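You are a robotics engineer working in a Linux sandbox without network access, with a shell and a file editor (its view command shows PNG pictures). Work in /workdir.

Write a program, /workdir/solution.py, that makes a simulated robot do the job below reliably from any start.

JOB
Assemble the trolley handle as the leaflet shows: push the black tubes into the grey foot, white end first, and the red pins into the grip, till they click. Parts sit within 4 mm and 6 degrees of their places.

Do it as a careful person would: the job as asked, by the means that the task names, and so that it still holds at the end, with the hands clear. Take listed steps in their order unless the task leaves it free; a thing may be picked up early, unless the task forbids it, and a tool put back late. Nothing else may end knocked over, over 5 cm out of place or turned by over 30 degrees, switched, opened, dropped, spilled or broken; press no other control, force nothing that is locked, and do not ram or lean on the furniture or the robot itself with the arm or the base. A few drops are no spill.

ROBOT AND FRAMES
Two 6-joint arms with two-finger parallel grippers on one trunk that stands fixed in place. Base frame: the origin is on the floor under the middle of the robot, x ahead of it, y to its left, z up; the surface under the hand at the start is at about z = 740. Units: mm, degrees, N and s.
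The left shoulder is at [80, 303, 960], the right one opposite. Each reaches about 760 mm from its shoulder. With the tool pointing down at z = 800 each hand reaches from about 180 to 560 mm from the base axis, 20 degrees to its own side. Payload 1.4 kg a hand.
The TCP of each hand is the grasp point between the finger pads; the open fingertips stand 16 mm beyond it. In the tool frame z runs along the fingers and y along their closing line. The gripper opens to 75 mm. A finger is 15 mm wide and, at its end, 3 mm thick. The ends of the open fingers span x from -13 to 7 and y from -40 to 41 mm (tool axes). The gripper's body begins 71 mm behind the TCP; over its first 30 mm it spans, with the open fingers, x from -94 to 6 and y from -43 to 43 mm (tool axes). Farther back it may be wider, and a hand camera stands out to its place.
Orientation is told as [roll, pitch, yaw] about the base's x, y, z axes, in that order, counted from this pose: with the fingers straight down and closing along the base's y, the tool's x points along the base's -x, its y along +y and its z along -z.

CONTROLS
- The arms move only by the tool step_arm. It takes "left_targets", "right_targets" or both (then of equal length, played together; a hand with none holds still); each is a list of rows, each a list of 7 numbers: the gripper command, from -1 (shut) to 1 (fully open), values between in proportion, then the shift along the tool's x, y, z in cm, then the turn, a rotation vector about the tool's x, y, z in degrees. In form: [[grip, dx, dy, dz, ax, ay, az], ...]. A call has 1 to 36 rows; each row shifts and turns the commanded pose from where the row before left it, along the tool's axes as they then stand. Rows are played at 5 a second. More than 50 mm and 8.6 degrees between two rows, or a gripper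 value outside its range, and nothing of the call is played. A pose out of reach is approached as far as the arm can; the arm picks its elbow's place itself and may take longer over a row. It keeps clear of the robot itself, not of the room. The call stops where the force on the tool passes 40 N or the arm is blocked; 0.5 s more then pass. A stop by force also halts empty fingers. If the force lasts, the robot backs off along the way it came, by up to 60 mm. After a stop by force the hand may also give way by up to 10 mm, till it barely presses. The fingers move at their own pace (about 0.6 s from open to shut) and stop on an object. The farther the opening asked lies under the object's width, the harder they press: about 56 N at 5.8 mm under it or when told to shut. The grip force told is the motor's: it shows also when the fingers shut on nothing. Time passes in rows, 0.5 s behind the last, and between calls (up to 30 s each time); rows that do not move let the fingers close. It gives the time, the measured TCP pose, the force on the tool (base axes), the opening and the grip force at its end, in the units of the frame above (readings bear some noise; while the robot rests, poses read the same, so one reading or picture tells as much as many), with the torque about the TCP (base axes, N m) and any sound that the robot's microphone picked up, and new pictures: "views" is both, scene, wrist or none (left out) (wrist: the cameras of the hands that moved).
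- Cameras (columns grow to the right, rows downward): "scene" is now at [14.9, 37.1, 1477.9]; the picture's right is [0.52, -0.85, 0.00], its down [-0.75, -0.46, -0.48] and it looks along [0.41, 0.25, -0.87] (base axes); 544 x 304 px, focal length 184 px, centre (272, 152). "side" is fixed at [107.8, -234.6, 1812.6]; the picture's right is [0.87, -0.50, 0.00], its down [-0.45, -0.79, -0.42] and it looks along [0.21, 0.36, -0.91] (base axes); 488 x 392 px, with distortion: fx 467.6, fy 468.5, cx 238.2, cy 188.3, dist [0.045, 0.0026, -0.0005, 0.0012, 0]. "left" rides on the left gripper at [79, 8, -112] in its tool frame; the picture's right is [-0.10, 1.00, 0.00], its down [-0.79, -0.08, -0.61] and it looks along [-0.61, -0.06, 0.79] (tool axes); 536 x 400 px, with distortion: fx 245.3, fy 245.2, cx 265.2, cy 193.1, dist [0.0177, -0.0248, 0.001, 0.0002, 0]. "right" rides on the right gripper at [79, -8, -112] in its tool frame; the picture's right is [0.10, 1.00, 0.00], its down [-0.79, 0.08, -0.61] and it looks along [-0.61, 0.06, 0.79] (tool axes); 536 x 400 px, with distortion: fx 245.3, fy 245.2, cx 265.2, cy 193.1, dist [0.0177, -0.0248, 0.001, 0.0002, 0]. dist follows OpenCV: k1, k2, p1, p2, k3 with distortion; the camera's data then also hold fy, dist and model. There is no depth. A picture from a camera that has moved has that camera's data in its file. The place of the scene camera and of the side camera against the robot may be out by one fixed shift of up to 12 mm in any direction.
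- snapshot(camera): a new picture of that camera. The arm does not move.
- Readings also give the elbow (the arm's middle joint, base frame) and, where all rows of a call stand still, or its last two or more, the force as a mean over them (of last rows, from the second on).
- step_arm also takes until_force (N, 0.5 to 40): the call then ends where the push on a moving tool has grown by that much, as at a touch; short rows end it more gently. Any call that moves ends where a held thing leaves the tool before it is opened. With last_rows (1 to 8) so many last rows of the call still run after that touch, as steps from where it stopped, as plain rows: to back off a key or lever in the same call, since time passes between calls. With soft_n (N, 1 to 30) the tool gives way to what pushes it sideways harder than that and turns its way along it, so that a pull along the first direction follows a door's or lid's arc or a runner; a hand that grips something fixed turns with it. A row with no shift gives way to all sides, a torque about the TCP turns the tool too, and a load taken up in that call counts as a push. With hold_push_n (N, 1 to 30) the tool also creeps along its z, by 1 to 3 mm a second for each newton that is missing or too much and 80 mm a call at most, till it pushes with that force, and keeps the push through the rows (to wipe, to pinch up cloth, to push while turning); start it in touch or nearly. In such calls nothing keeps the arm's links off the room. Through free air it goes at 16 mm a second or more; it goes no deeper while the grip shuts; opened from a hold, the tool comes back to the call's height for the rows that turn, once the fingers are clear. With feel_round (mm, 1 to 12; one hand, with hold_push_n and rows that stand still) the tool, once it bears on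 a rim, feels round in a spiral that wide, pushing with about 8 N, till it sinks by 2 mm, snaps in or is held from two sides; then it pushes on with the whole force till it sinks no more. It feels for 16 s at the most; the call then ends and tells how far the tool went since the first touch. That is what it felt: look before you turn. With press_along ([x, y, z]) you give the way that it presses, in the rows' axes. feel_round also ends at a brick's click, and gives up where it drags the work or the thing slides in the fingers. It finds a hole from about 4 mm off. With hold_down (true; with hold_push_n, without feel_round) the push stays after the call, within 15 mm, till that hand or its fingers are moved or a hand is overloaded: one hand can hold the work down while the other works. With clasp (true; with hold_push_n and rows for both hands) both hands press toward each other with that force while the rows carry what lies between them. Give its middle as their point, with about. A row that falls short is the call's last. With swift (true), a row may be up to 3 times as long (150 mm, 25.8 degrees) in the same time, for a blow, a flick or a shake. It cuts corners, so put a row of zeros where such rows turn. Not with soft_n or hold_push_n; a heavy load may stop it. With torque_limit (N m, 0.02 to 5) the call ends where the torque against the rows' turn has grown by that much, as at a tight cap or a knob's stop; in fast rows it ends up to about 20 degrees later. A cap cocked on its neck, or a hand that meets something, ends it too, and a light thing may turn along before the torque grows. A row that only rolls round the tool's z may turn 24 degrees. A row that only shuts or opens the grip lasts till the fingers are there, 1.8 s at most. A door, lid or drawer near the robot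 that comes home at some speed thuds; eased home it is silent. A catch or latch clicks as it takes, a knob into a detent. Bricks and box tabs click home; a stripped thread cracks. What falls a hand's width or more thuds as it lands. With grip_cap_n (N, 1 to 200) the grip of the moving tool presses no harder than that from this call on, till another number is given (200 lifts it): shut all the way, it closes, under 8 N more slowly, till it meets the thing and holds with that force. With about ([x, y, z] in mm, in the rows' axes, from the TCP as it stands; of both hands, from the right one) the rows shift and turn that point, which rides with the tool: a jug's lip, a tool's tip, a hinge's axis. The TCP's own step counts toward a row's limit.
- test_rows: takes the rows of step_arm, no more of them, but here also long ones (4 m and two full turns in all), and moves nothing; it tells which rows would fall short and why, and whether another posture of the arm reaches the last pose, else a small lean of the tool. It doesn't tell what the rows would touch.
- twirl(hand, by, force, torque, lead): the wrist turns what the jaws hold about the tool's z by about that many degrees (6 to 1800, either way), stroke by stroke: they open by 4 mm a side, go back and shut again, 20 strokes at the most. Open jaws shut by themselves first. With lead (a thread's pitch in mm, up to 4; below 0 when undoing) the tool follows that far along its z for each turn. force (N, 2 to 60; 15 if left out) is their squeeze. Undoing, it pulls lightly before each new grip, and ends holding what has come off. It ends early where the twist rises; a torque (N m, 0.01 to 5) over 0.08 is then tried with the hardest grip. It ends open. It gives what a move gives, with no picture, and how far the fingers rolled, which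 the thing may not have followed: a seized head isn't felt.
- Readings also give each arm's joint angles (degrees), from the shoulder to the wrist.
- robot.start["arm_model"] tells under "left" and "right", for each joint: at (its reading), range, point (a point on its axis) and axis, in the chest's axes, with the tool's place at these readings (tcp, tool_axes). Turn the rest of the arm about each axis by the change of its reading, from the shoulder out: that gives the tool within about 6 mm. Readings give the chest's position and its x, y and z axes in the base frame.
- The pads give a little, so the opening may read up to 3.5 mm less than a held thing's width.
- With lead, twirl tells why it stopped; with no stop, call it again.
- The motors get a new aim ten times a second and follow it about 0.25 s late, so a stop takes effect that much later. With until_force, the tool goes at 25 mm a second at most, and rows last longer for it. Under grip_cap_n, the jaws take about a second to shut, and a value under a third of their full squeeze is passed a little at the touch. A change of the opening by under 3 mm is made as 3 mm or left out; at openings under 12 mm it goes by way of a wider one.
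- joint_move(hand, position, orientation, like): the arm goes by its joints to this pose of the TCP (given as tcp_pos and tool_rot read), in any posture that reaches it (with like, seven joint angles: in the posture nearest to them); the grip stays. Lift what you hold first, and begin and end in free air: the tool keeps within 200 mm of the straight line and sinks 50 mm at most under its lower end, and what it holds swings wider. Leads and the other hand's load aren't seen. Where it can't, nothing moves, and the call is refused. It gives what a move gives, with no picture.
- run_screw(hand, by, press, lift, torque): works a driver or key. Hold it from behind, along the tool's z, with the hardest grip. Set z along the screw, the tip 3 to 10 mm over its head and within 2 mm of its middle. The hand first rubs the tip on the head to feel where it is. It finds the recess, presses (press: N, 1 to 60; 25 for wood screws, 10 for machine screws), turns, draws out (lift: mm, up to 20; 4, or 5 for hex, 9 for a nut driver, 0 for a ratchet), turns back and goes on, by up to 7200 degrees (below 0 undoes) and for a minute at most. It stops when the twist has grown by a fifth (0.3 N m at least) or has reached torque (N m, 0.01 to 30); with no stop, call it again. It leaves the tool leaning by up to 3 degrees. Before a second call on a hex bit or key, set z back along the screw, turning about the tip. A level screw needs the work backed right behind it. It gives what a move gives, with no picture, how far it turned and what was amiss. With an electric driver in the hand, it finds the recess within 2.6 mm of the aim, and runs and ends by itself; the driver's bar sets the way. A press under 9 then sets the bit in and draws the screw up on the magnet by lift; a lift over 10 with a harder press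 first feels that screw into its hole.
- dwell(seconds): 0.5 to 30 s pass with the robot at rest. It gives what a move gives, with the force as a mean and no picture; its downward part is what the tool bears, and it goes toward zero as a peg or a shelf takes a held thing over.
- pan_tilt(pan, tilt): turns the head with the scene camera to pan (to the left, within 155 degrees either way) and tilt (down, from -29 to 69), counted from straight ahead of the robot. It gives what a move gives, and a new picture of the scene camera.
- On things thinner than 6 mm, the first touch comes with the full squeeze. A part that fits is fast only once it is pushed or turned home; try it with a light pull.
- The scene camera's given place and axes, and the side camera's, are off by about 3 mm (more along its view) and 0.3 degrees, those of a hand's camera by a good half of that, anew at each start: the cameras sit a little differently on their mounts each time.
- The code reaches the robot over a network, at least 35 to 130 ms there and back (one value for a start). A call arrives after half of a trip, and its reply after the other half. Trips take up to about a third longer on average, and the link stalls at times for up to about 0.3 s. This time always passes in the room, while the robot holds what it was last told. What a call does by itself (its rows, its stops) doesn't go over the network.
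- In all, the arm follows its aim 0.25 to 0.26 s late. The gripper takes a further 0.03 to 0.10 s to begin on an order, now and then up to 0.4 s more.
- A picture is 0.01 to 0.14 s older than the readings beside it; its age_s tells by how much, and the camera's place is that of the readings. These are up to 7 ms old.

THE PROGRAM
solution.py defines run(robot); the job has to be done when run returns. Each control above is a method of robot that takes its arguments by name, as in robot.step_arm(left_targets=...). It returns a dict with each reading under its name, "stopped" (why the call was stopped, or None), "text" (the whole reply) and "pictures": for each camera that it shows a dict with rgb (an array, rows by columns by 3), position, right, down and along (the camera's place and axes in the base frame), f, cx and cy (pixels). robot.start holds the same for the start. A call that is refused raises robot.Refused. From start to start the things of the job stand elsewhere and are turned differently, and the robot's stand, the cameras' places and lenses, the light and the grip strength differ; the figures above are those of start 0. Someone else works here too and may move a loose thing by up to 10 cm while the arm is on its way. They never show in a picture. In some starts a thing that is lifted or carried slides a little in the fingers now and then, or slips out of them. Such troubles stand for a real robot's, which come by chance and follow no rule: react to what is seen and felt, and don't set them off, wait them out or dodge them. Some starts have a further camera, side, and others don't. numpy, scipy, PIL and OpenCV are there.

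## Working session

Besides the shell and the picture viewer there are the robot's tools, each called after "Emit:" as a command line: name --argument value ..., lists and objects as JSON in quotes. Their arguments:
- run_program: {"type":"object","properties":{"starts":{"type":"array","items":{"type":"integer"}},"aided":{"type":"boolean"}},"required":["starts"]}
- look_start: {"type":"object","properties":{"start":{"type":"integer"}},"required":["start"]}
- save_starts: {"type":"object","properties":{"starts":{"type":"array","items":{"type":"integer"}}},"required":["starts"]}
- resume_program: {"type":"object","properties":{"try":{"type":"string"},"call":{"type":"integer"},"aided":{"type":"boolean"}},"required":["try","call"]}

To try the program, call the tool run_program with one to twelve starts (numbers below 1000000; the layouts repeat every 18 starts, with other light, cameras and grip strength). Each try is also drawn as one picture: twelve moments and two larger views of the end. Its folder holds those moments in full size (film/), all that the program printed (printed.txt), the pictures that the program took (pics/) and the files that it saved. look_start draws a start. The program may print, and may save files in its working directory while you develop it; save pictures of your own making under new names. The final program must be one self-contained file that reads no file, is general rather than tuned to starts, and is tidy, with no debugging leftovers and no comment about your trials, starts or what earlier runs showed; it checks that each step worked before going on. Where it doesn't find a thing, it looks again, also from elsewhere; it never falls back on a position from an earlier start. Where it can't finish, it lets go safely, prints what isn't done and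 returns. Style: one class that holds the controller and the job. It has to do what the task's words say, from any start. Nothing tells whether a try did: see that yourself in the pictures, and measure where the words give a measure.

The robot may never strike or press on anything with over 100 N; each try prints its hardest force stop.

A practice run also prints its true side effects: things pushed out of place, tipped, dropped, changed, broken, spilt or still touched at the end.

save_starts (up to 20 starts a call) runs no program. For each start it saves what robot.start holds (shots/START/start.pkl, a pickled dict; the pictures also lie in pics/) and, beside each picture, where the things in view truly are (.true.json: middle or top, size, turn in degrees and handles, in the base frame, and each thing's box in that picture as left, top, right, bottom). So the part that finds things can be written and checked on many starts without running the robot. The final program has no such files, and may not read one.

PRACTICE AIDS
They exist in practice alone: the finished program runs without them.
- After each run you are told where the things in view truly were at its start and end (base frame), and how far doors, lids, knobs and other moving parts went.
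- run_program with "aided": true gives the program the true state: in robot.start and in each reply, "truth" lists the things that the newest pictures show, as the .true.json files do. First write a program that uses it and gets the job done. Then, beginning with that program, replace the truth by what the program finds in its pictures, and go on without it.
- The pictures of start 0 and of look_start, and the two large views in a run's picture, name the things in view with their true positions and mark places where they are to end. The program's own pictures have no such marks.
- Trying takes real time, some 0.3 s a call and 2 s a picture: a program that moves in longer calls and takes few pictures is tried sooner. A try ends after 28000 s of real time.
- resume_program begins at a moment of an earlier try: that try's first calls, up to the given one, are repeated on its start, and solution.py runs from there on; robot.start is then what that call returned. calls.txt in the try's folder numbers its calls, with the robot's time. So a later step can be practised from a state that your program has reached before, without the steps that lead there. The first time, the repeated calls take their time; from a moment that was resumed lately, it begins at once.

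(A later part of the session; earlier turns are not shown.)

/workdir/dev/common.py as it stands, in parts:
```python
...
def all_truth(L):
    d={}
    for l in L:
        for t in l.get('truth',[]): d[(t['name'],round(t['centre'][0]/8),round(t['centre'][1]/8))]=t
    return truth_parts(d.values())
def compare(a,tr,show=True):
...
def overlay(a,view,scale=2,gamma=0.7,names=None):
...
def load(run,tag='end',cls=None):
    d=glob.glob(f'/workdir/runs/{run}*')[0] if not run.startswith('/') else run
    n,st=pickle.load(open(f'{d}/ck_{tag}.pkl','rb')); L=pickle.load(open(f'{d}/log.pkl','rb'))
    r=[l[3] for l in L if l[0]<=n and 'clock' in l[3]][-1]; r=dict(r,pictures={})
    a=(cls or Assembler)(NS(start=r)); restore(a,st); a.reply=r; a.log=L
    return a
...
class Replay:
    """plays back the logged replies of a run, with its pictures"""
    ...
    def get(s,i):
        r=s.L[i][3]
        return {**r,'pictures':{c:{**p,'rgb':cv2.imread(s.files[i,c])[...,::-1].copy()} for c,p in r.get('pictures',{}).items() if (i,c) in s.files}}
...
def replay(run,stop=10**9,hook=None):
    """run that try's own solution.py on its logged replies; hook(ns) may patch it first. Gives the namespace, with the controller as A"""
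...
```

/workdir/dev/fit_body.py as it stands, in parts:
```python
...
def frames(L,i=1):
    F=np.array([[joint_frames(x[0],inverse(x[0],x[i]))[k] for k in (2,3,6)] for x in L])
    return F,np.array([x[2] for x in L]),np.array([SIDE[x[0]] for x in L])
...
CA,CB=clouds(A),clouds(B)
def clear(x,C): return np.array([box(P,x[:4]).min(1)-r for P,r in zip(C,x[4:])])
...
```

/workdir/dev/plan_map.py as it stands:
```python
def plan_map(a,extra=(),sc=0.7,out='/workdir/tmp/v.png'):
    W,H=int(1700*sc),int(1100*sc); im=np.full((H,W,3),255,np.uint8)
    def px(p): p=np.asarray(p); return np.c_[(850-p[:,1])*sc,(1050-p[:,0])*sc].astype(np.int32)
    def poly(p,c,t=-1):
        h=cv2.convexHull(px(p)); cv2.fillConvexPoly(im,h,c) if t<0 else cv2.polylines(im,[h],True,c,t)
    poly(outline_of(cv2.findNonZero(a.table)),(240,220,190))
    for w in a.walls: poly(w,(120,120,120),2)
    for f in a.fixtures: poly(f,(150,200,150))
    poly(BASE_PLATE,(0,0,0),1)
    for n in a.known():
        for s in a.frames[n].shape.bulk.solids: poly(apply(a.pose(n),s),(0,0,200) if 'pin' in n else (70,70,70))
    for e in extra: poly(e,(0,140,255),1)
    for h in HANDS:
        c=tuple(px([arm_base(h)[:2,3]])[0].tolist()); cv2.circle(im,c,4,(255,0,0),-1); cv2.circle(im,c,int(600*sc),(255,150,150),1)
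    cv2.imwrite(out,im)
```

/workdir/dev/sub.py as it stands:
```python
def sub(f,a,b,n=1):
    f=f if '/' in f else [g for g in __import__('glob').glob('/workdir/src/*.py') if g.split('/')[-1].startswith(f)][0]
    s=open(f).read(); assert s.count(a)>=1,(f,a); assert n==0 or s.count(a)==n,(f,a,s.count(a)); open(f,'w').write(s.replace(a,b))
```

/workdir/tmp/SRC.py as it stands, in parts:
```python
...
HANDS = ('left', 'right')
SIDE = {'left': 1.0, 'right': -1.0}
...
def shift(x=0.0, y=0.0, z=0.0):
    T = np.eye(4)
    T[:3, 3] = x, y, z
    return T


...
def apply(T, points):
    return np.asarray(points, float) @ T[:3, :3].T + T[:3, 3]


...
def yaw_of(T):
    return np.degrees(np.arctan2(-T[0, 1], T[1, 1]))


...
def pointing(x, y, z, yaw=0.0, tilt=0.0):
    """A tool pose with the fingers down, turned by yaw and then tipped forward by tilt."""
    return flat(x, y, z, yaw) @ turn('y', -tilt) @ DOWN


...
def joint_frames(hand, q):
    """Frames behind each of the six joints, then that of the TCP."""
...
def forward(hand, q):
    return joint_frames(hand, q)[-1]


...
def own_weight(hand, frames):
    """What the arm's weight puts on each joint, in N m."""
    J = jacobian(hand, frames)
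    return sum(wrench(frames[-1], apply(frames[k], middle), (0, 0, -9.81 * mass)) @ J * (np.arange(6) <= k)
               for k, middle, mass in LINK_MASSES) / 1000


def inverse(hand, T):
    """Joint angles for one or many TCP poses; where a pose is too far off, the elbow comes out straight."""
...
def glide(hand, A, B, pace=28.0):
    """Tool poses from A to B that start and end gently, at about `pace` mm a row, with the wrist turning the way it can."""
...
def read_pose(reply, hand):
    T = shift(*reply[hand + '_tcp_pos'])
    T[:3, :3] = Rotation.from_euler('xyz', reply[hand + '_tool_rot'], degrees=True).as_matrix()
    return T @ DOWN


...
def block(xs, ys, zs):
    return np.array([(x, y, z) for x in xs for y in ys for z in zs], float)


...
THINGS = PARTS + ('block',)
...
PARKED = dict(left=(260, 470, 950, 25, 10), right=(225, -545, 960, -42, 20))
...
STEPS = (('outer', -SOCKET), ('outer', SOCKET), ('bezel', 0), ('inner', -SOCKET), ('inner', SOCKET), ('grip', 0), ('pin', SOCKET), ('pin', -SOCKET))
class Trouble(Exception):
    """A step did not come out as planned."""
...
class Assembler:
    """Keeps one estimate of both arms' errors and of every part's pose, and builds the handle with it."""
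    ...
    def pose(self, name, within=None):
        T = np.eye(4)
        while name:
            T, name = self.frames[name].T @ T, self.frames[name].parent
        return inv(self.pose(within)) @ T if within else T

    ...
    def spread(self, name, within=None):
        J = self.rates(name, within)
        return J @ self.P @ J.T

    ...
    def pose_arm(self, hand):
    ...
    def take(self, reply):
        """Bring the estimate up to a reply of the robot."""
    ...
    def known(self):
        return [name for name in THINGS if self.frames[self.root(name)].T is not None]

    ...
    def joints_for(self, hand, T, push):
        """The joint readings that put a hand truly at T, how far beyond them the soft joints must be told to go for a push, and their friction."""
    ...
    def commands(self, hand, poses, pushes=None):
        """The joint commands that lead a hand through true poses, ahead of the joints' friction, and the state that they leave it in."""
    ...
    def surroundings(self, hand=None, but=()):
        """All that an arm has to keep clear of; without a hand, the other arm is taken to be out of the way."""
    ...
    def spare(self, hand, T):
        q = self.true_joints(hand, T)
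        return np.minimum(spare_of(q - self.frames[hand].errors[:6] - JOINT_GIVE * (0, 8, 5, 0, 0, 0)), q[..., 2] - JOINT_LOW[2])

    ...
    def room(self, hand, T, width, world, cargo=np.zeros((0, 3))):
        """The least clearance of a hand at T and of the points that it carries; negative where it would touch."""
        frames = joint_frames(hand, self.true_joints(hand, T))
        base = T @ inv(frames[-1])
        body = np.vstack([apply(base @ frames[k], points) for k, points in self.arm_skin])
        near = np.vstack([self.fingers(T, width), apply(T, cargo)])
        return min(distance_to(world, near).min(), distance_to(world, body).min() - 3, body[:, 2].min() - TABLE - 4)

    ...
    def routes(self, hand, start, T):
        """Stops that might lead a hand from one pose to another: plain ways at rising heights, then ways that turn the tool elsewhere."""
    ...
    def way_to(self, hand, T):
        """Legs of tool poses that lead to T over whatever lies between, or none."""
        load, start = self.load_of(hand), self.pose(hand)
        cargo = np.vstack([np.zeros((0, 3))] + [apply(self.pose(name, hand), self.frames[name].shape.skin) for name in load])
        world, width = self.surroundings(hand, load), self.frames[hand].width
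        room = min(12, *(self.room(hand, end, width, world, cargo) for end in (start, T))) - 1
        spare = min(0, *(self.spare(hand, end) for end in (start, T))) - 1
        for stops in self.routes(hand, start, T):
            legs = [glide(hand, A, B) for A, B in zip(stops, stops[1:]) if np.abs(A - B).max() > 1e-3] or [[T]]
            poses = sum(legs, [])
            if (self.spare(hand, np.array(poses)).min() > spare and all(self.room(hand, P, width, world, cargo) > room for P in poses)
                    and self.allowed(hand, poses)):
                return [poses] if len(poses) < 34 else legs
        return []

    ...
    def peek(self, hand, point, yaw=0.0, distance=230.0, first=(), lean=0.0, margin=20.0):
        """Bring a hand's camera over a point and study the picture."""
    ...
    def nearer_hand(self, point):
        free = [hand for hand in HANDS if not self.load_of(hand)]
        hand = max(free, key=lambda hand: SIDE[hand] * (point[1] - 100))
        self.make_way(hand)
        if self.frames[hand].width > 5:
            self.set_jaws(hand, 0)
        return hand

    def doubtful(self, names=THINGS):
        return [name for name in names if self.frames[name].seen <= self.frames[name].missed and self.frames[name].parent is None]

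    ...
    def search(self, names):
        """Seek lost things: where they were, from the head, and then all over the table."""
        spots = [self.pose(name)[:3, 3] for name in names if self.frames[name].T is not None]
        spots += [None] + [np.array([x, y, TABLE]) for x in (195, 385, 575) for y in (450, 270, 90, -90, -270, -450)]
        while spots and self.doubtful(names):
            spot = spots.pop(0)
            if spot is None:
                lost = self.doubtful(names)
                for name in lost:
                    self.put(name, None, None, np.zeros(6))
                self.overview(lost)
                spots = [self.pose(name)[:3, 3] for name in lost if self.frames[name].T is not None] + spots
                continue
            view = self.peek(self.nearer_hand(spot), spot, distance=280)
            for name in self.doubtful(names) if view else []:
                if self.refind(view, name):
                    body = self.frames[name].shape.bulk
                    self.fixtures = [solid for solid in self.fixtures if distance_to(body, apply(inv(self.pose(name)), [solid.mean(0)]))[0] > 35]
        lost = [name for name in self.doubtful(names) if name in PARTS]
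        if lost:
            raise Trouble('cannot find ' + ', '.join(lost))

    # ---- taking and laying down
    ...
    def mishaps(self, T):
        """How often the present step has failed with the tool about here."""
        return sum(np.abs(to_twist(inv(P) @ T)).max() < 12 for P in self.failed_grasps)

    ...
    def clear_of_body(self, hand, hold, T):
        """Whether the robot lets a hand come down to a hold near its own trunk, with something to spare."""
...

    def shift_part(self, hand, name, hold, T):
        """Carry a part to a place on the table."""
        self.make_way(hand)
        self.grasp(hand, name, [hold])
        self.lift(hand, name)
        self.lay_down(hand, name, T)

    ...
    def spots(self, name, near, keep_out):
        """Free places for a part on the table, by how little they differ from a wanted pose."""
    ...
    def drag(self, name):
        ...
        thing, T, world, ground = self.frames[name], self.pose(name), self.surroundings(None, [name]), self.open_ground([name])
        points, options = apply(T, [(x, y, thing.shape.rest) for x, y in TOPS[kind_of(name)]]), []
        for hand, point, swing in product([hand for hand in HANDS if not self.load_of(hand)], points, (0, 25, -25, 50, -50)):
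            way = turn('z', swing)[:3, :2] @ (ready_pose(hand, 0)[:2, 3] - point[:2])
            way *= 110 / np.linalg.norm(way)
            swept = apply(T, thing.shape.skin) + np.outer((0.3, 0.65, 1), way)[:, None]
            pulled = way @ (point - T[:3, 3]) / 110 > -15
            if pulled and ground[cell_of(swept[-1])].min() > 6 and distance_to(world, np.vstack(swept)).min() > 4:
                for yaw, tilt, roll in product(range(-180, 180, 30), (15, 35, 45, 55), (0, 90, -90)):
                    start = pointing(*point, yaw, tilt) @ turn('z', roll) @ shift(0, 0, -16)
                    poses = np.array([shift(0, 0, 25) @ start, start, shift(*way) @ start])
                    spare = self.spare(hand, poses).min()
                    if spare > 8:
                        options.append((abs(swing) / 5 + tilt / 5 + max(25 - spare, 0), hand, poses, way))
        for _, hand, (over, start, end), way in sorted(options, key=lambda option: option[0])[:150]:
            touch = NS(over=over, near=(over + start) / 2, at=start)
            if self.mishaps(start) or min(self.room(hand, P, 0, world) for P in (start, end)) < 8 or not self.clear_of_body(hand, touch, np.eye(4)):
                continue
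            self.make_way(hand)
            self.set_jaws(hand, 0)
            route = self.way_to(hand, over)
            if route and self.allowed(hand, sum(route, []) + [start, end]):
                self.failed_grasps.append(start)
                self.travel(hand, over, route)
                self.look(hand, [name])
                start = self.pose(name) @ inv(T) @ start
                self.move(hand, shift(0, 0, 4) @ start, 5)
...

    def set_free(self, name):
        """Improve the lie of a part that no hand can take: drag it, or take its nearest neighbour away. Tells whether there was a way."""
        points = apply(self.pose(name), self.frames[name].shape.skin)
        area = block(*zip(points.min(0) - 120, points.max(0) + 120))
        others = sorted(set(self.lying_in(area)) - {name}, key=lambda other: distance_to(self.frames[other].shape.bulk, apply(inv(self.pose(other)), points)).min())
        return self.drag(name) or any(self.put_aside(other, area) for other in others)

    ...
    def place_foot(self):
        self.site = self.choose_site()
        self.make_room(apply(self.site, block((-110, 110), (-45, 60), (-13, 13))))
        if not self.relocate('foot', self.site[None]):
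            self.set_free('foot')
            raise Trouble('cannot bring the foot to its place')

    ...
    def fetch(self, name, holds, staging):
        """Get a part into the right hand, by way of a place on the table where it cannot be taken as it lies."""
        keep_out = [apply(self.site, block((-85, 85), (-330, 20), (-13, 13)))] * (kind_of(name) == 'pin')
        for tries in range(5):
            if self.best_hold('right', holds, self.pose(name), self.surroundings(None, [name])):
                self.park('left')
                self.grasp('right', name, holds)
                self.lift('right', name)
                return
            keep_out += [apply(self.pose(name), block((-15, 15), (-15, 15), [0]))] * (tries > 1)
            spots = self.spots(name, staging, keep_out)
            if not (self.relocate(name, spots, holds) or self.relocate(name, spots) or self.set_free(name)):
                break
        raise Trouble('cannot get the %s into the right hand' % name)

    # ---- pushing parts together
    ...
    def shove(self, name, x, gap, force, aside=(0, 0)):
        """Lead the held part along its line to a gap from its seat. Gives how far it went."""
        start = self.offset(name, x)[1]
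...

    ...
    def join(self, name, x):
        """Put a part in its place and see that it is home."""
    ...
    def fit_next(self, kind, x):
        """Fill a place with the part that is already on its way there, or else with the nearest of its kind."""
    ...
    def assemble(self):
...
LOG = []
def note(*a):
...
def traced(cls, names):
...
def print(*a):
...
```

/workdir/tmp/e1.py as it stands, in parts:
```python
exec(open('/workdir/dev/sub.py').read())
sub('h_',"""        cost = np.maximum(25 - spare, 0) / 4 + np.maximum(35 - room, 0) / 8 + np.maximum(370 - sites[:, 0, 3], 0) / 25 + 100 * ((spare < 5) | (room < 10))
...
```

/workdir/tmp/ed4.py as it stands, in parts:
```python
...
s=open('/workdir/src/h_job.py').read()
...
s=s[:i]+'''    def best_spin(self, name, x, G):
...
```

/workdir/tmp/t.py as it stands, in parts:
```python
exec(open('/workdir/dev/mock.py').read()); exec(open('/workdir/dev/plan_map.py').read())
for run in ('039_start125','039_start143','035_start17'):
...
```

View /workdir/tmp/v.png

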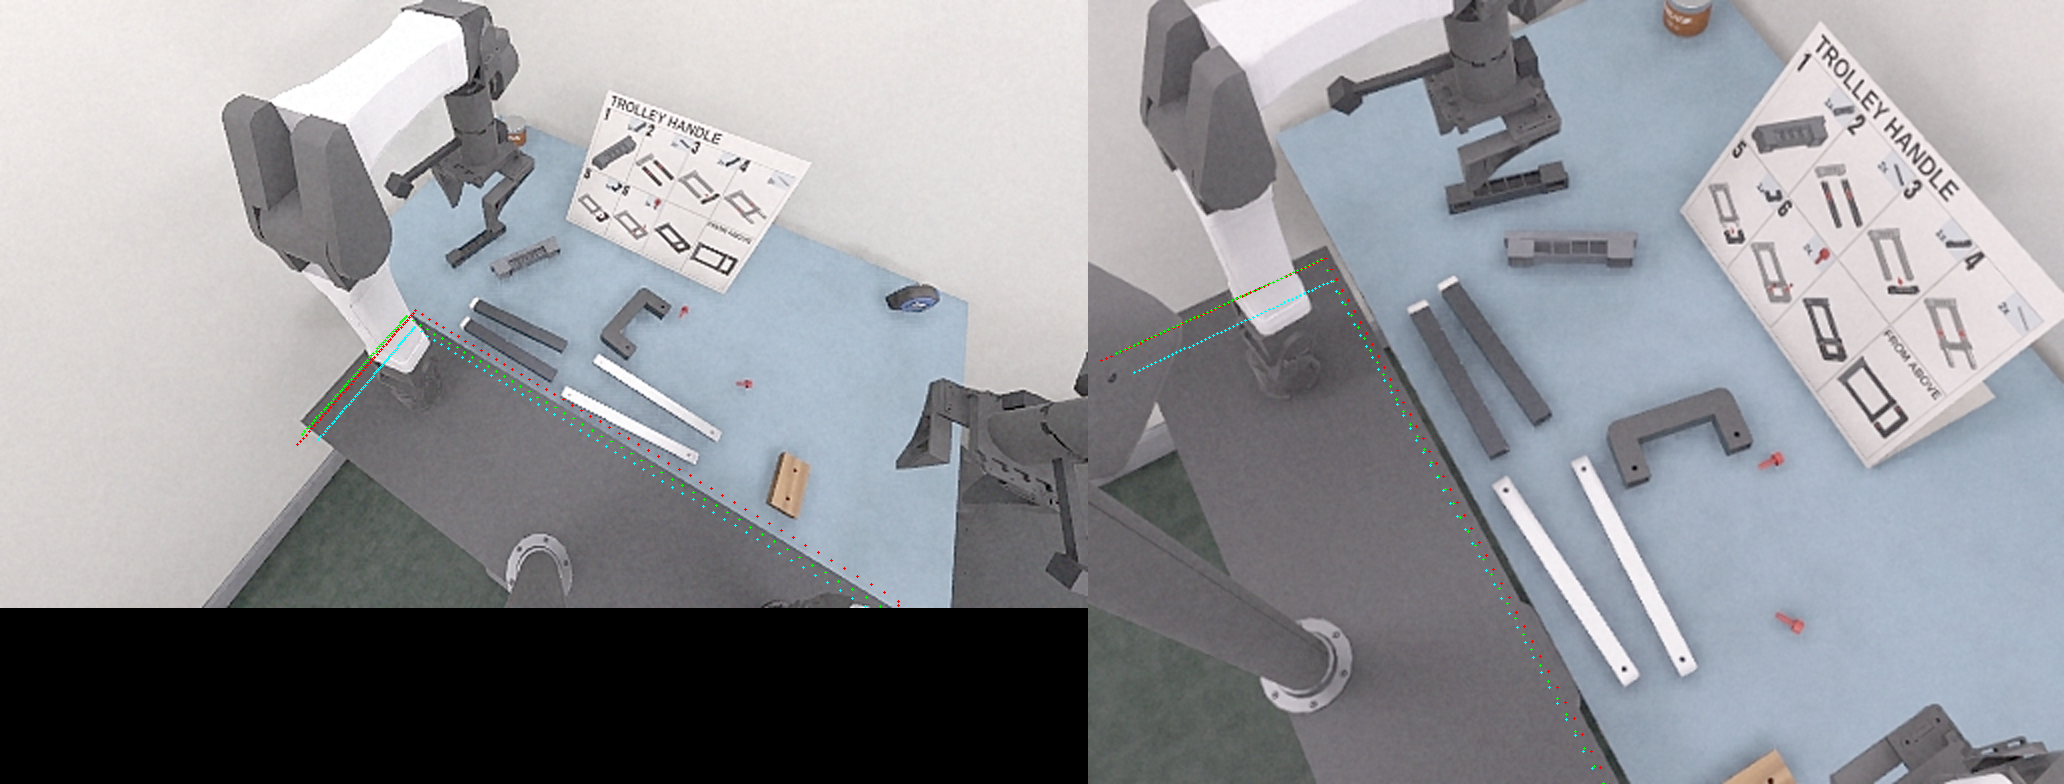

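```bash
cd /workdir; cat > tmp/q.py <<'E'
__name__='x'; exec(open('/workdir/dev/fit_body.py').read())
def pl(p,hi):
    lo=np.array([-300,-hi[1],hi[2]]); h=np.array([hi[0],hi[1],hi[3]]); return np.maximum(lo-p,p-h).max(-1)
def cl(x,C): return np.array([pl(P,x).min(1)-(9 if i<6 else 6) for i,P in enumerate(C)])
x0=np.array([152,425,795,880.])
res=lambda x: np.r_[cl(x,CA).min(0),2*np.minimum(cl(x,CB).min(0)+5,0),(x-x0)/10]
r=least_squares(res,x0,loss='soft_l1',f_scale=2,max_nfev=40)
for x in (r.x,x0,(152,425,790,870),(152,375,895,922)):
    c=cl(np.array(x),CA); print(x,'boundary',np.percentile(c.min(0),[1,5,25,50,75,95,99]),np.bincount(c.argmin(0)),'free',np.percentile(cl(np.array(x),CB).min(0),[0,1,2,5,20]))
E
python3 tmp/q.py; grep -n BASE_PLATE src/*.py; grep -n "def distance_to" -A8 src/*.py
```

```text
Counter({"the arm would meet the robot's body": 2305}) 2299 291
[156.3 424.4 801.2 841.5] boundary [-17.4 -11.1  -2.9   0.4   1.7   4.8  12.2] [   0   33  459    2  625    0 1180] free [-12.6 -10.4  -9.4  -4.6   3.4]
[152. 425. 795. 880.] boundary [-36.7 -28.6  -8.5   0.    4.2   5.8   7. ] [  2  80 777   5 558   0 877] free [-37.3 -33.3 -32.3 -26.   -6.7]
(152, 425, 790, 870) boundary [-28.1 -20.6  -6.9   1.    4.2   5.9   7.2] [  1  65 716   5 543   0 969] free [-28.5 -26.  -24.7 -20.6  -3.4]
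(152, 375, 895, 922) boundary [-22.5 -22.2  -9.7   6.9  14.8  28.9  44.3] [ 16 314 756 196 747  19 251] free [-22.5 -22.2 -22.  -19.    2.8]
src/b_shapes.py:161:BASE_PLATE = block((-300, 152), (-375, 375), (895, 922))
src/e_see.py:6:        solids = [(faces_of([BASE_PLATE] + [solid for solid in self.fixtures or [] if own and np.ptp(solid[:, 2]) > 200]), np.eye(4), 10.0)]
src/f_move.py:112:        rest = [BASE_PLATE] + self.walls + (self.fixtures or [])
src/g_plan.py:14:        world, plate, eye = self.surroundings(hand), faces_of([BASE_PLATE]), self.pose(hand + ' eye', hand)[:3, 3]
src/b_shapes.py:69:def distance_to(body, points):
src/b_shapes.py-70-    """Roughly how far each point lies outside the nearest solid (negative: inside)."""
src/b_shapes.py-71-    d = np.asarray(points, np.float32) @ body.planes[:, :3].T + body.planes[:, 3]
src/b_shapes.py-72-    return np.maximum.reduceat(d, body.starts, 1).min(1)
src/b_shapes.py-73-
src/b_shapes.py-74-
src/b_shapes.py-75-def ray_hits(body, eye, points, reach, grow=0.0):
src/b_shapes.py-76-    """Whether the line from the eye toward each point meets a solid within `reach` times the way to the point."""
src/b_shapes.py-77-    normals = body.planes[:, :3]
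```

```bash
cd /workdir; cat > tmp/q2.py <<'E'
exec(open('/workdir/dev/common.py').read()); exec(open('/workdir/dev/plan_map.py').read())
for run in ('040_start125','040_start143','040_start161'):
    a=load(run); print(run,'left',a.pose('left')[:3,3],a.pose('left')[:3,2].round(2).tolist(),a.frames['left'].q,a.frames['left'].width,'right',a.pose('right')[:3,3],[ (l[1],l[3]['text'][:100]) for l in a.log[-2:] if l[1]=='test_rows'])
    hand='left'; T=pointing(*PARKED[hand]); start=a.pose(hand); world=a.surroundings(hand); w=a.frames[hand].width
    print(' room',[a.room(hand,e,w,world) for e in (start,T)],'spare',[a.spare(hand,e) for e in (start,T)])
    for k,stops in enumerate(a.routes(hand,start,T)):
        if k%4==0 and k<26:
            poses=sum([glide(hand,A,B) for A,B in zip(stops,stops[1:]) if np.abs(A-B).max()>1e-3],[]); r=[a.room(hand,P,w,world) for P in poses]
            print('  ',k,a.spare(hand,np.array(poses)).min().round(1),min(r).round(1),poses[np.argmin(r)][:3,3])
plan_map(a,sc=0.6)
E
python3 tmp/q2.py
```

```text
040_start125 left [ 317.7 -237.9  813.7] [0.59, -0.29, -0.75] [ 69.9  59.8  56.3  30.7 116.7  34.6] 44.1 right [ 224.  -546.5  961.5] []
 room [np.float32(12.050598), np.float32(88.66791)] spare [np.float64(30.0116035058643), np.float64(23.275920946323602)]
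   0 23.3 -15.8 [303.3 -60.9 847.7]
   4 22.8 5.6 [ 314.3 -123.9  813.7]
   8 22.8 -4.2 [ 314.3 -123.9  843.7]
   12 22.8 -5.1 [ 311.6 -168.5  883.7]
   16 22.0 -3.6 [ 314.9 -206.3  868.1]
   20 -8.5 -0.8 [ 317.7 -237.9  868.7]
   24 3.4 -2.3 [ 316.2 -221.1  859. ]
040_start143 left [ 334.6 -219.1  821.3] [0.64, -0.11, -0.76] [ 69.   67.8  37.4  49.7 122.9  50.2] 39.1 right [ 224.4 -547.5  962.1] []
 room [np.float32(15.009232), np.float32(88.66791)] spare [np.float64(15.240605318669722), np.float64(23.156142335720368)]
   0 17.1 -2.1 [316.  -46.8 853.5]
   4 22.7 -4.5 [309.8 -89.1 821.3]
   8 7.6 -14.4 [ 305.2 -123.   851.3]
   12 -8.4 -1.4 [ 305.2 -123.   891.3]
   16 18.1 -0.7 [ 325.5 -189.5  864.5]
   20 -8.4 8.4 [ 334.6 -219.1  847.1]
   24 1.3 2.3 [ 328.6 -199.3  866.7]
040_start161 left [ 341.9 -223.   823.3] [0.64, -0.13, -0.76] [ 68.6  70.8  31.3  51.9 122.4  48.8] 39.2 right [ 225.3 -546.6  961.3] []
 room [np.float32(18.882507), np.float32(88.66791)] spare [np.float64(9.05650538895707), np.float64(23.054533965868615)]
   0 11.4 1.2 [317.1 -13.7 861.6]
   4 19.9 -2.8 [314.1 -89.9 823.3]
   8 -5.7 -13.6 [ 311.7 -108.6  853.3]
   12 -8.7 3.4 [ 309.8 -124.   893.3]
   16 12.9 5.7 [ 332.  -192.4  866.5]
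   20 -10.1 15.6 [ 341.9 -223.   829.9]
   24 0.8 9.0 [ 335.3 -202.6  868.7]
```

View /workdir/tmp/v.png

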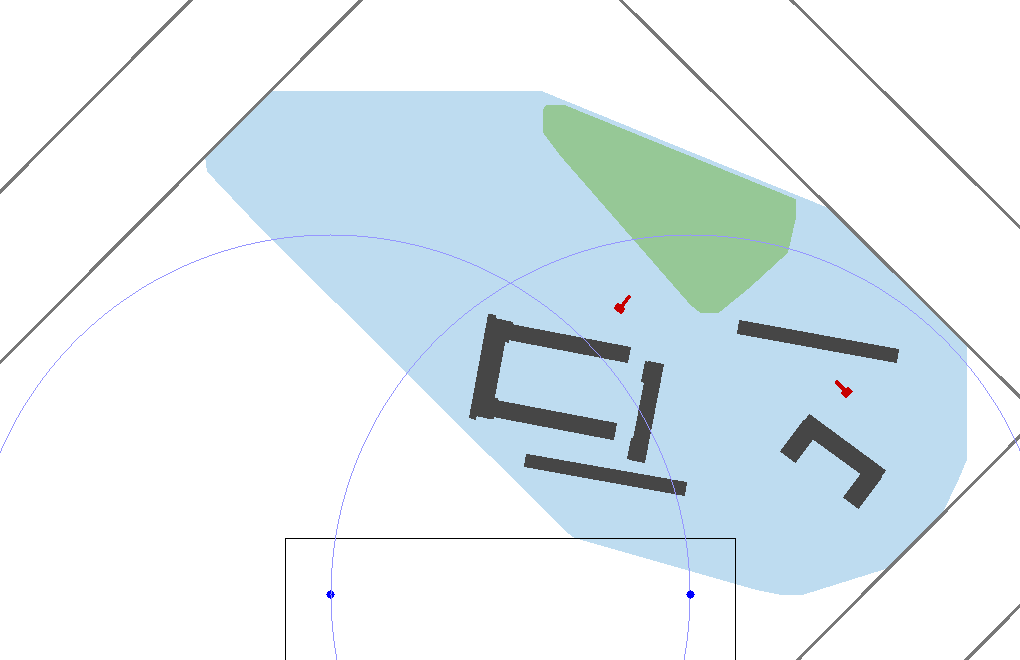

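```bash
cd /workdir; cat > tmp/e.py <<'E'
exec(open('/workdir/dev/sub.py').read())
sub('b_','block((-300, 152), (-375, 375), (895, 922))','block((-300, 157), (-428, 428), (801, 845))')
sub('f_','''        room = min(12, *(self.room(hand, end, width, world, cargo) for end in (start, T))) - 1
        spare = min(0, *(self.spare(hand, end) for end in (start, T))) - 1
        for stops in self.routes(hand, start, T):
''','''        room = min(self.room(hand, end, width, world, cargo) for end in (start, T)) - 1
        spare = min(0, *(self.spare(hand, end) for end in (start, T))) - 1
        for margin, stops in product(sorted({min(room, 11), min(room, 4)}, reverse=True), self.routes(hand, start, T)):
''')
sub('f_','cargo) > room for P','cargo) > margin for P')
sub('g_','''                for yaw, tilt, roll in product(range(-180, 180, 30), (15, 35, 45, 55), (0, 90, -90)):''','''                for yaw, tilt, roll in product(range(-180, 180, 30), (15, 25, 35, 45, 55), (0, 90, -90, 180)):''')
sub('g_','''        for _, hand, (over, start, end), way in sorted(options, key=lambda option: option[0])[:150]:
            touch = NS(over=over, near=(over + start) / 2, at=start)
            if self.mishaps(start) or min(self.room(hand, P, 0, world) for P in (start, end)) < 8 or not self.clear_of_body(hand, touch, np.eye(4)):
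                continue
''','''        options.sort(key=lambda option: option[0])
        free = (option for option in options if not self.mishaps(option[2][1]) and all(self.room(option[1], P, 0, world) > 8 for P in option[2]))
        for _, hand, (over, start, end), way in islice(free, 30):
''')
E
python3 tmp/e.py; cat > dev/mock.py <<'E'
exec(open('/workdir/dev/common.py').read())
CAPX=pickle.load(open('/workdir/tmp/caps.pkl','rb'))
def body_clear(hand,T,w):
    F=joint_frames(hand,inverse(hand,T)); x=CAPX; out=[]
    for j,k,f in ((0,2,0),(1,3,0),(2,6,0),(3,6,1),(3,6,-1),(5,6,0),(6,6,0)):
        v=x[4+7*j:11+7*j]; p=(v[:3]+np.linspace(0,1,7)[:,None]*(v[3:6]-v[:3]))*(1,f or SIDE[hand],1)+(0,f*w/2,0)
        p=apply(F[k],p); d=np.maximum(np.array([-300,-x[1],x[2]])-p,p-x[[0,1,3]])
        out.append((np.linalg.norm(np.maximum(d,0),axis=-1)+np.minimum(d.max(-1),0)).min()-v[6])
    return min(out)
class Mock(Assembler):
    """kinematic stand-in: commands are reached at once, everything is seen."""
    def boot(s):
        s.robot=NS(n=0); s.tests=0
        for h in HANDS:
            if not hasattr(s.frames[h],'burden'): s.frames[h].burden=None
        return s
    def follow(s,ways,pushes=None):
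        s.robot.n+=1
        for h,p in ways.items():
            arm=s.frames[h]; sp=s.spare(h,np.array(p)).min()
            if sp<-3: note('!! spare',h,sp.round(1))
            c=min(body_clear(h,forward(h,q),arm.width) for q in s.commands(h,p)[0])
            if c<-3: note('!! body',h,c.round(1))
            arm.q=arm.aim=s.joints_for(h,p[-1],np.zeros(6))[0]; arm.load=own_weight(h,joint_frames(h,arm.q)); arm.errors[12:]=0; s.pose_arm(h); s.command[h]=forward(h,arm.q)
            arm.width=(s.grip[h]+1)*37.5 if s.grip[h]>-1 else arm.width
    def settle(s,*a,**k): pass
    def set_jaws(s,h,w):
        s.grip[h]=w/37.5-1; s.frames[h].width=w if w>0 else getattr(s,'next_width',0); s.next_width=0
    def close_on(s,h,n,hold):
        s.next_width=hold.width; super().close_on(h,n,hold)
    def look(s,h,first=()):
        s.robot.n+=1; s.reply['clock']+=1
        for n in s.known(): s.frames[n].seen=s.reply['clock']
        return NS(clock=s.reply['clock'])
    def note_mat(s,v): pass
    def watch(s,n): pass
    def search(s,names):
        for n in names: s.frames[n].seen=s.reply['clock']+1
    def press(s,T,line,stroke,force,skew=(0,0)):
        super().press(T,line,stroke,force,skew); s.snapped=force>12
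    def push_home(s,n,x): s.shove(n,x,0,4)
    def drag(s,n):
        T=s.pose(n); ok=super().drag(n)
        if ok: s.frames[n].T=shift(*s.pose(n)[:3,3]-T[:3,3])@s.frames[n].T; note('dragged',n,T[:3,3],s.pose(n)[:3,3])
        return ok
    def allowed(s,h,poses):
        s.tests+=1; w=s.frames[h].width
        return all(body_clear(h,forward(h,q),w)>-3 for q in s.commands(h,poses)[0]) and s.spare(h,np.array(poses)).min()>-5
E
cat > dev/mock_all.py <<'E'
exec(open('/workdir/dev/mock.py').read())
traced(Assembler,['shift_part','set_free','join','recover'])
_print=lambda *a:None
for run in sys.argv[1:]:
    LOG.clear(); t=time.time(); a=load(run,'survey',Mock).boot(); a.survey=lambda:None
    try: a.assemble()
    except Exception: note('PRINT',traceback.format_exc()[-600:])
    open(f'/workdir/tmp/mock_{run}.txt','w').write('\n'.join(LOG))
    sys.stdout.write(f"{run} L{int(run.split('start')[1])%18} site {a.site[:2,3] if a.site is not None else 0} moves {sum('shift_part' in l for l in LOG)} tests {a.tests} {time.time()-t:.0f}s "+' | '.join(l.replace('PRINT ','') for l in LOG if l.startswith(('PRINT','!!','dragged')))[:600]+'\n'); sys.stdout.flush()
E
(python3 dev/mock_all.py 040_start136 040_start154 040_start100 040_start115 040_start97 040_start95 & python3 dev/mock_all.py 040_start125 040_start143 040_start161 040_start107 040_start123 040_start105; wait)
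```

```text
040_start125 L17 site [435.  15.] moves 8 tests 125 18s dragged bezel [788.8 154.4 753. ] [680.2 171.9 753. ] | The handle is assembled.
040_start143 L17 site [435.  30.] moves 8 tests 127 18s dragged bezel [783.2 163.  753. ] [674.3 178.5 753. ] | The handle is assembled.
040_start136 L10 site [390. 330.] moves 7 tests 317 46s dragged outer 2 [190.5 259.5 749. ] [250.6 351.6 749. ] | dragged inner 2 [181.8  -9.1 746.5] [239.5  84.6 746.5] | The handle is assembled.
040_start161 L17 site [435.  30.] moves 8 tests 127 17s dragged bezel [785.5 167.5 753. ] [676.4 181.7 753. ] | The handle is assembled.
040_start107 L17 site [435.  30.] moves 8 tests 127 16s dragged bezel [784.4 165.5 753. ] [675.4 180.3 753. ] | The handle is assembled.
040_start123 L15 site [390. 240.] moves 8 tests 157 15s The handle is assembled.
040_start105 L15 site [420. 315.] moves 7 tests 157 15s The handle is assembled.
040_start154 L10 site [375. 165.] moves 6 tests 714 266s Trouble: cannot get the outer 2 into the right hand | Trouble: cannot get the outer 2 into the right hand | Trouble: cannot get the outer 2 into the right hand | Trouble: cannot get the outer 2 into the right hand | Trouble: cannot get the outer 2 into the right hand | Trouble: cannot get the outer 2 into the right hand | Trouble: cannot get the outer 2 into the right hand | Trouble: cannot get the outer 2 into the right hand | Trouble: cannot get the outer 2 into the right hand | Trouble: cannot get the outer 2 into the right hand | Not done: fitting the outer at -65 mm, fitting the outer at 
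040_start100 L10 site [390. 330.] moves 7 tests 198 34s dragged inner 2 [178.5  39.9 746.5] [244.8 127.7 746.5] | The handle is assembled.
040_start115 L7 site [420. 300.] moves 7 tests 202 25s The handle is assembled.
040_start97 L7 site [405. 225.] moves 7 tests 160 26s The handle is assembled.
040_start95 L5 site [375. 315.] moves 9 tests 172 18s The handle is assembled.
```

```bash
cd /workdir; head -20 tmp/mock_040_start154.txt | cut -c1-150; cat > tmp/q.py <<'E'
exec(open('/workdir/dev/mock.py').read()); exec(open('/workdir/dev/plan_map.py').read())
a=load('040_start154','survey',Mock).boot(); plan_map(a,sc=0.5,out='/workdir/tmp/a.png'); a.place_foot()
try: a.fit_next(*STEPS[0])
except Trouble as e: print(e)
plan_map(a,sc=0.5,out='/workdir/tmp/b.png'); cv2.imwrite('/workdir/tmp/v.png',np.hstack([cv2.imread('/workdir/tmp/a.png'),cv2.imread('/workdir/tmp/b.png')]))
E
python3 tmp/q.py
```

```text
[1 85s] shift_part left inner 1
[15 90s] shift_part left foot
[29 95s] join outer 2 -65.0
[29 95s] shift_part right grip
[45 100s] set_free outer 2
[45 100s] shift_part left outer 1
[59 105s] set_free outer 2
[60 105s] shift_part right inner 1
[75 110s] set_free outer 2
[75 110s] shift_part left bezel
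[89 115s] set_free outer 2
PRINT Trouble: cannot get the outer 2 into the right hand
[89 115s] recover
[89 115s] join outer 2 -65.0
[89 115s] set_free outer 2
PRINT Trouble: cannot get the outer 2 into the right hand
[89 115s] recover
[89 115s] join outer 2 -65.0
[89 115s] set_free outer 2
PRINT Trouble: cannot get the outer 2 into the right hand
cannot get the outer 2 into the right hand
```

View /workdir/tmp/v.png

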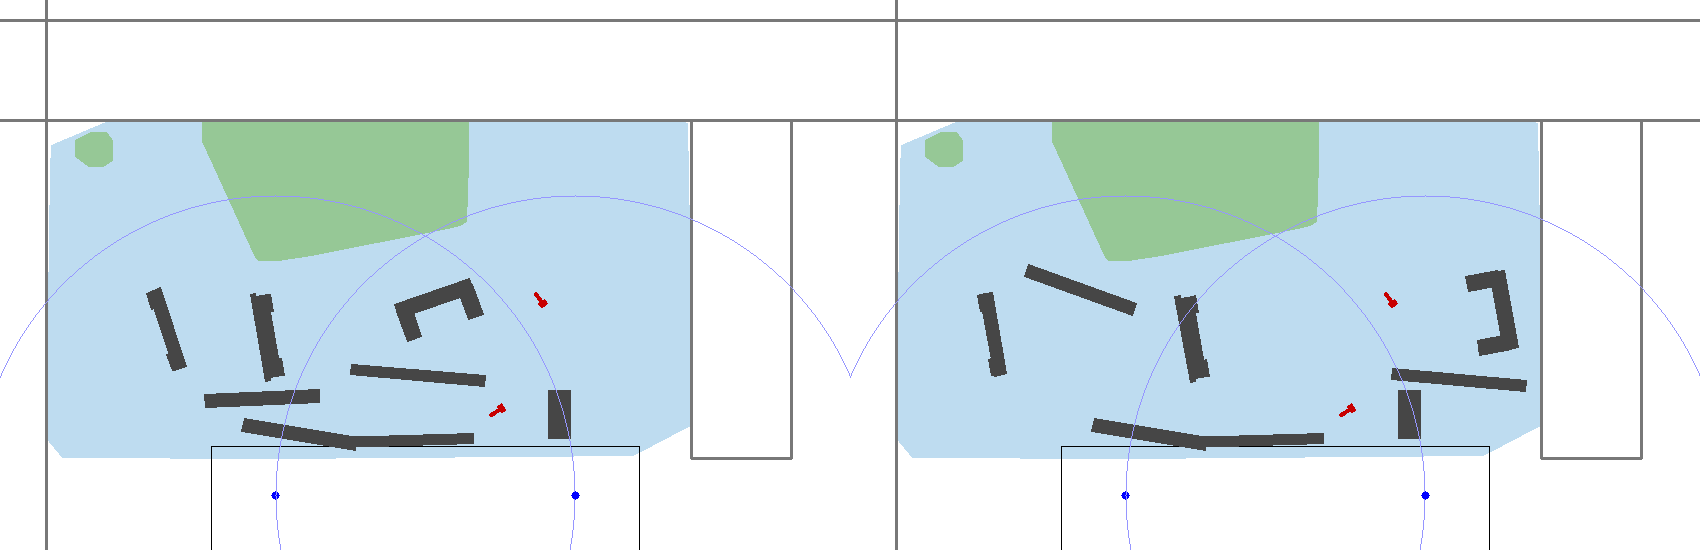

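```bash
cd /workdir; cat > tmp/q.py <<'E'
exec(open('/workdir/dev/common.py').read())
ims=[]
def hook(ns):
    A=ns['Assembler']; st=A.study; rs=A.read_scene
    def show(a,v,tag):
        T=a.frames['inner 2'].T
        if T is None: print(ns['R'].n,tag,'none'); return
        f=a.frames['inner 2']; print(ns['R'].n,tag,T[:3,3],round(yaw_of(T),1),'seen' if f.seen==v.clock else 'missed' if f.missed==v.clock else '',np.sqrt(np.diag(a.spread('inner 2')))[:2])
        if f.seen==v.clock and len(ims)<4: ims.append(overlay(a,v,2))
    def study(a,hand,first=()):
        v=st(a,hand,first); show(a,v,hand); return v
    def read_scene(a,names): rs(a,names); show(a,a.views['scene'],'scene')
    A.study=study; A.read_scene=read_scene
replay('040_start154',44,hook); ims=ims[:2]; replay('040_start100',48,hook)
cv2.imwrite('/workdir/tmp/v.png',np.hstack([ims[0],ims[-1]]))
E
python3 tmp/q.py; sed -n 236,293p src/c_vision.py
```

```text
5 scene none
9 left none
12 left none
15 left none
21 right none
24 right none
27 right none
30 right none
33 right none
36 scene none
39 left none
42 left none
5 scene [695.  410.  746.5] -65.0  [6. 6.]
9 left [695.  410.  746.5] -65.0  [6. 6.]
12 left [695.  410.  746.5] -65.0  [6. 6.]
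15 left [695.  410.  746.5] -65.0  [6. 6.]
21 right [695.  410.  746.5] -65.0  [6. 6.]
24 right [695.  410.  746.5] -65.0  [6. 6.]
27 right [695.  410.  746.5] -65.0  [6. 6.]
30 right [695.  410.  746.5] -65.0  [6. 6.]
33 right [695.  410.  746.5] -65.0  [6. 6.]
38 left [695.  410.  746.5] -65.0 missed [6. 6.]
41 scene [695.  410.  746.5] -65.0  [6. 6.]
44 left [695.  410.  746.5] -65.0 missed [6. 6.]
47 left [695.  410.  746.5] -65.0  [6. 6.]
def top_view(view, camera, image, height):
    """A picture as it falls on the level plane at some height over the table."""
    points = apply(inv(camera), np.dstack([GRID, np.full(GRID.shape[:2], TABLE + height)]))
    return lookup(image.astype(np.float32), np.where(points[..., 2:] > 20, project(view, points), -9))


def footprint(shape, T, canvas, origin=GRID[0, 0], value=1):
    for box in shape.boxes:
        corners = (apply(T, block(box[:2], box[2:], [0]))[:, :2] - origin) / CELL
        cv2.fillConvexPoly(canvas, cv2.convexHull(np.round(corners[:, ::-1] * 16).astype(np.int32)), value, shift=4)
    return canvas


def stencil(shape, yaw, ring):
    """Weights of the cells inside a footprint and of those in a band round it."""
    half = int((np.abs(shape.boxes).max() * 1.15 + ring) / CELL) + 2
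    cells = np.stack(np.meshgrid(*[np.arange(-half, half + 1) * CELL] * 2, indexing='ij'), -1) @ turn('z', yaw)[:2, :2]
    gap = np.min([np.maximum(np.maximum(b[0] - cells[..., 0], cells[..., 0] - b[1]), np.maximum(b[2] - cells[..., 1], cells[..., 1] - b[3]))
                  for b in shape.boxes], 0)
    inside, band = ramp(gap, 0.5, -2.0), ramp(gap, 0, 2.5) * ramp(gap, ring + 1, ring - 1)
    return inside / inside.sum(), band / band.sum()


def find_shape(view, camera, shape, usable):
    """Where on the table a shape's outline fits the picture best: a list of (score, pose)."""
    wood = ramp(view.warmth, 1.4, 1.9) * (1 - view.red)
    neutral = (1 - view.mat) * (1 - view.red) * (1 - wood)
    solid = {'dark': neutral * np.maximum(ramp(view.light, 0.1, -0.15), 0.3), 'silver': neutral * ramp(view.light, -0.3, 0),
             'red': view.red, 'wood': wood}[shape.colour]
    heights = {'silver': [2 * shape.rest], 'red': [shape.rest]}.get(shape.colour, [0, 2 * shape.rest])
    known = np.min([top_view(view, camera, usable, h) for h in heights], 0)
    filled = np.min([top_view(view, camera, solid, h) for h in heights], 0) * known
    rows, columns = np.nonzero(cv2.blur(filled, (3, 3)) > 0.3)
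    if not len(rows):
        return []
    window = np.s_[max(rows.min() - 20, 0):rows.max() + 20, max(columns.min() - 20, 0):columns.max() + 20]
    around = filled if shape.colour != 'red' else np.maximum(filled, cv2.blur(top_view(view, camera, 1 - view.mat, 0), (25, 25)) * known - 0.25)
    evidence, bare = (filled + 0.3 * (1 - known))[window], (around + 0.15 * (1 - known))[window]
    ring = 4 if shape.colour == 'red' else 8

    def scores(yaw):
        inside, band = stencil(shape, yaw, ring)
        return cv2.filter2D(evidence, -1, inside, borderType=cv2.BORDER_CONSTANT) - cv2.filter2D(bare, -1, band, borderType=cv2.BORDER_CONSTANT)

    mirrored = len(shape.boxes) == 1
    yaws = np.arange(-90, 90, 2.5) if mirrored else np.arange(-180, 180, 15.0 if shape.colour == 'red' else 4.0)
    best, best_yaw = np.full(evidence.shape, -9, np.float32), np.zeros(evidence.shape)
    for yaw in yaws:
        score = scores(yaw)
        best_yaw[score > best] = yaw
        best = np.maximum(best, score)
    found = []
    for _ in range(5):
        cell = np.unravel_index(best.argmax(), best.shape)
        T = flat(*GRID[window][cell], TABLE + shape.rest, best_yaw[cell])
        found.append((float(best[cell]), T))
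        best[grown(footprint(shape, T, np.zeros(best.shape, np.uint8), GRID[window][0, 0]), 6) > 0] = -9
    return foundTraceback (most recent call last):
  File "/workdir/tmp/q.py", line 15, in <module>
    cv2.imwrite('/workdir/tmp/v.png',np.hstack([ims[0],ims[-1]]))
                                                ~~~^^^
IndexError: list index out of range
```

View /workdir/tmp/v.png

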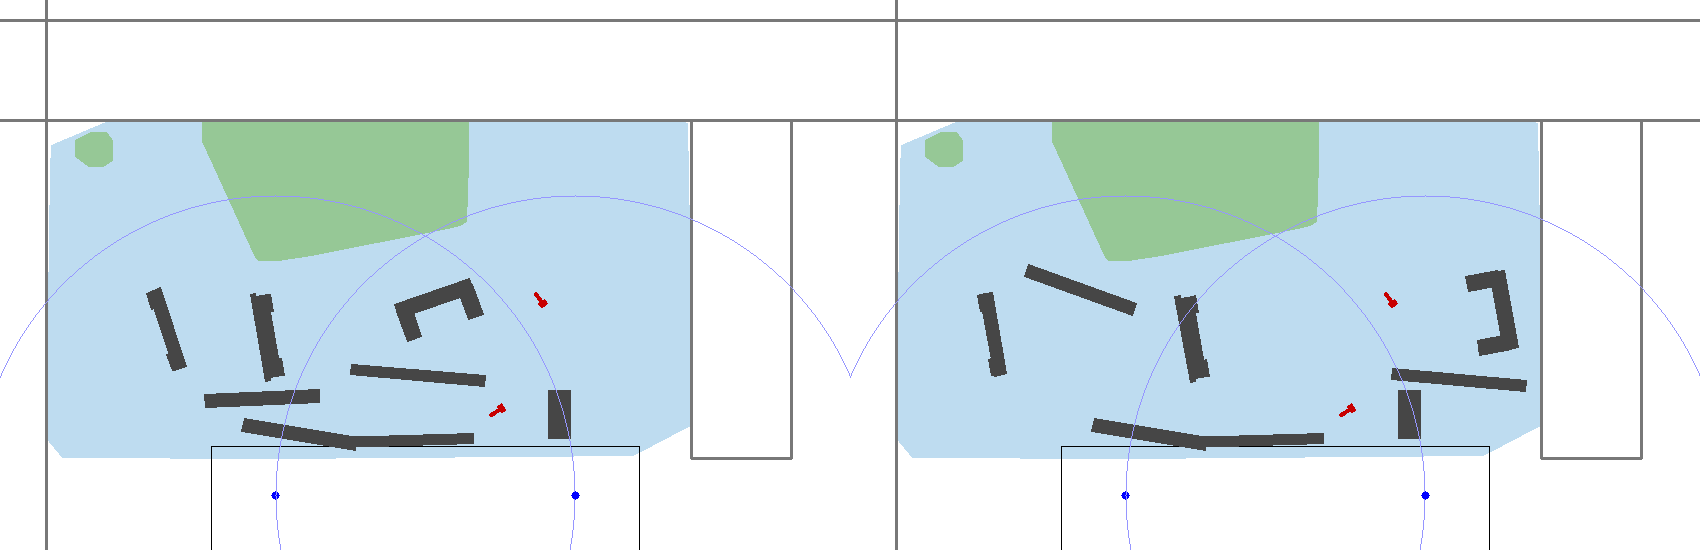

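```bash
cd /workdir; cat > tmp/e.py <<'E'
exec(open('/workdir/dev/sub.py').read())
sub('g_','''            spot = spots.pop(0)
            if spot is None:
                lost = self.doubtful(names)
                for name in lost:''','''            spot, lost = spots.pop(0), self.doubtful(names)
            if spot is None:
                for name in lost:''')
sub('g_','''[solid.mean(0)]))[0] > 35]
''','''[solid.mean(0)]))[0] > 35]
            for point in [self.pose(name)[:3, 3] for name in lost if name not in self.doubtful(names)]:
                if np.linalg.norm(point - spot) > 60:
                    self.peek(self.nearer_hand(point), point, distance=280)
''')
sub('g_','''and then all over the table."""''','''and then all over the table. What shows up aside gets a closer look."""''')
sub('h_','''                break
        raise Trouble('cannot get the %s into the right hand' % name)''','''                break
        self.frames[name].missed = self.reply['clock']
        raise Trouble('cannot get the %s into the right hand' % name)''')
E
python3 tmp/e.py; cat > tmp/q.py <<'E'
exec(open('/workdir/dev/common.py').read())
# first scene view of each run, read with the present source
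for d in sys.argv[1:]:
    R=Replay(d.split('/')[-1]); i=next(i for i,l in enumerate(R.L) if l[1]=='pan_tilt')
    a=Assembler(NS(start=R.start)); r=R.get(i)
    for h in HANDS: a.command[h]=read_pose(r,h)
    a.take(r); a.read_scene(THINGS)
    tr=all_truth([l[3] for l in R.L[:45]]); print(d[5:],int(d.split('start')[1])%18,compare(a,tr)[18:],len(a.fixtures),flush=True)
E
L=($(ls -d runs/038_* runs/039_* runs/040_*)); (python3 tmp/q.py ${L[@]:0:18} > tmp/a.txt & python3 tmp/q.py ${L[@]:18} > tmp/b.txt; wait); cat tmp/a.txt tmp/b.txt | sed 's/?//g' | cut -c1-190
```

```text
Traceback (most recent call last):
  File "/workdir/tmp/q.py", line 8, in <module>
    tr=all_truth([l[3] for l in R.L[:45]]); print(d[5:],int(d.split('start')[1])%18,compare(a,tr)[18:],len(a.fixtures),flush=True)
                                            ~~~~~^^^^^^^^^^^^^^^^^^^^^^^^^^^^^^^^^^^^^^^^^^^^^^^^^^^^^^^^^^^^^^^^^^^^^^^^^^^^^^^^^
TypeError: print() got an unexpected keyword argument 'flush'
Traceback (most recent call last):
  File "/workdir/tmp/q.py", line 8, in <module>
    tr=all_truth([l[3] for l in R.L[:45]]); print(d[5:],int(d.split('start')[1])%18,compare(a,tr)[18:],len(a.fixtures),flush=True)
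                                            ~~~~~^^^^^^^^^^^^^^^^^^^^^^^^^^^^^^^^^^^^^^^^^^^^^^^^^^^^^^^^^^^^^^^^^^^^^^^^^^^^^^^^^
TypeError: print() got an unexpected keyword argument 'flush'
```

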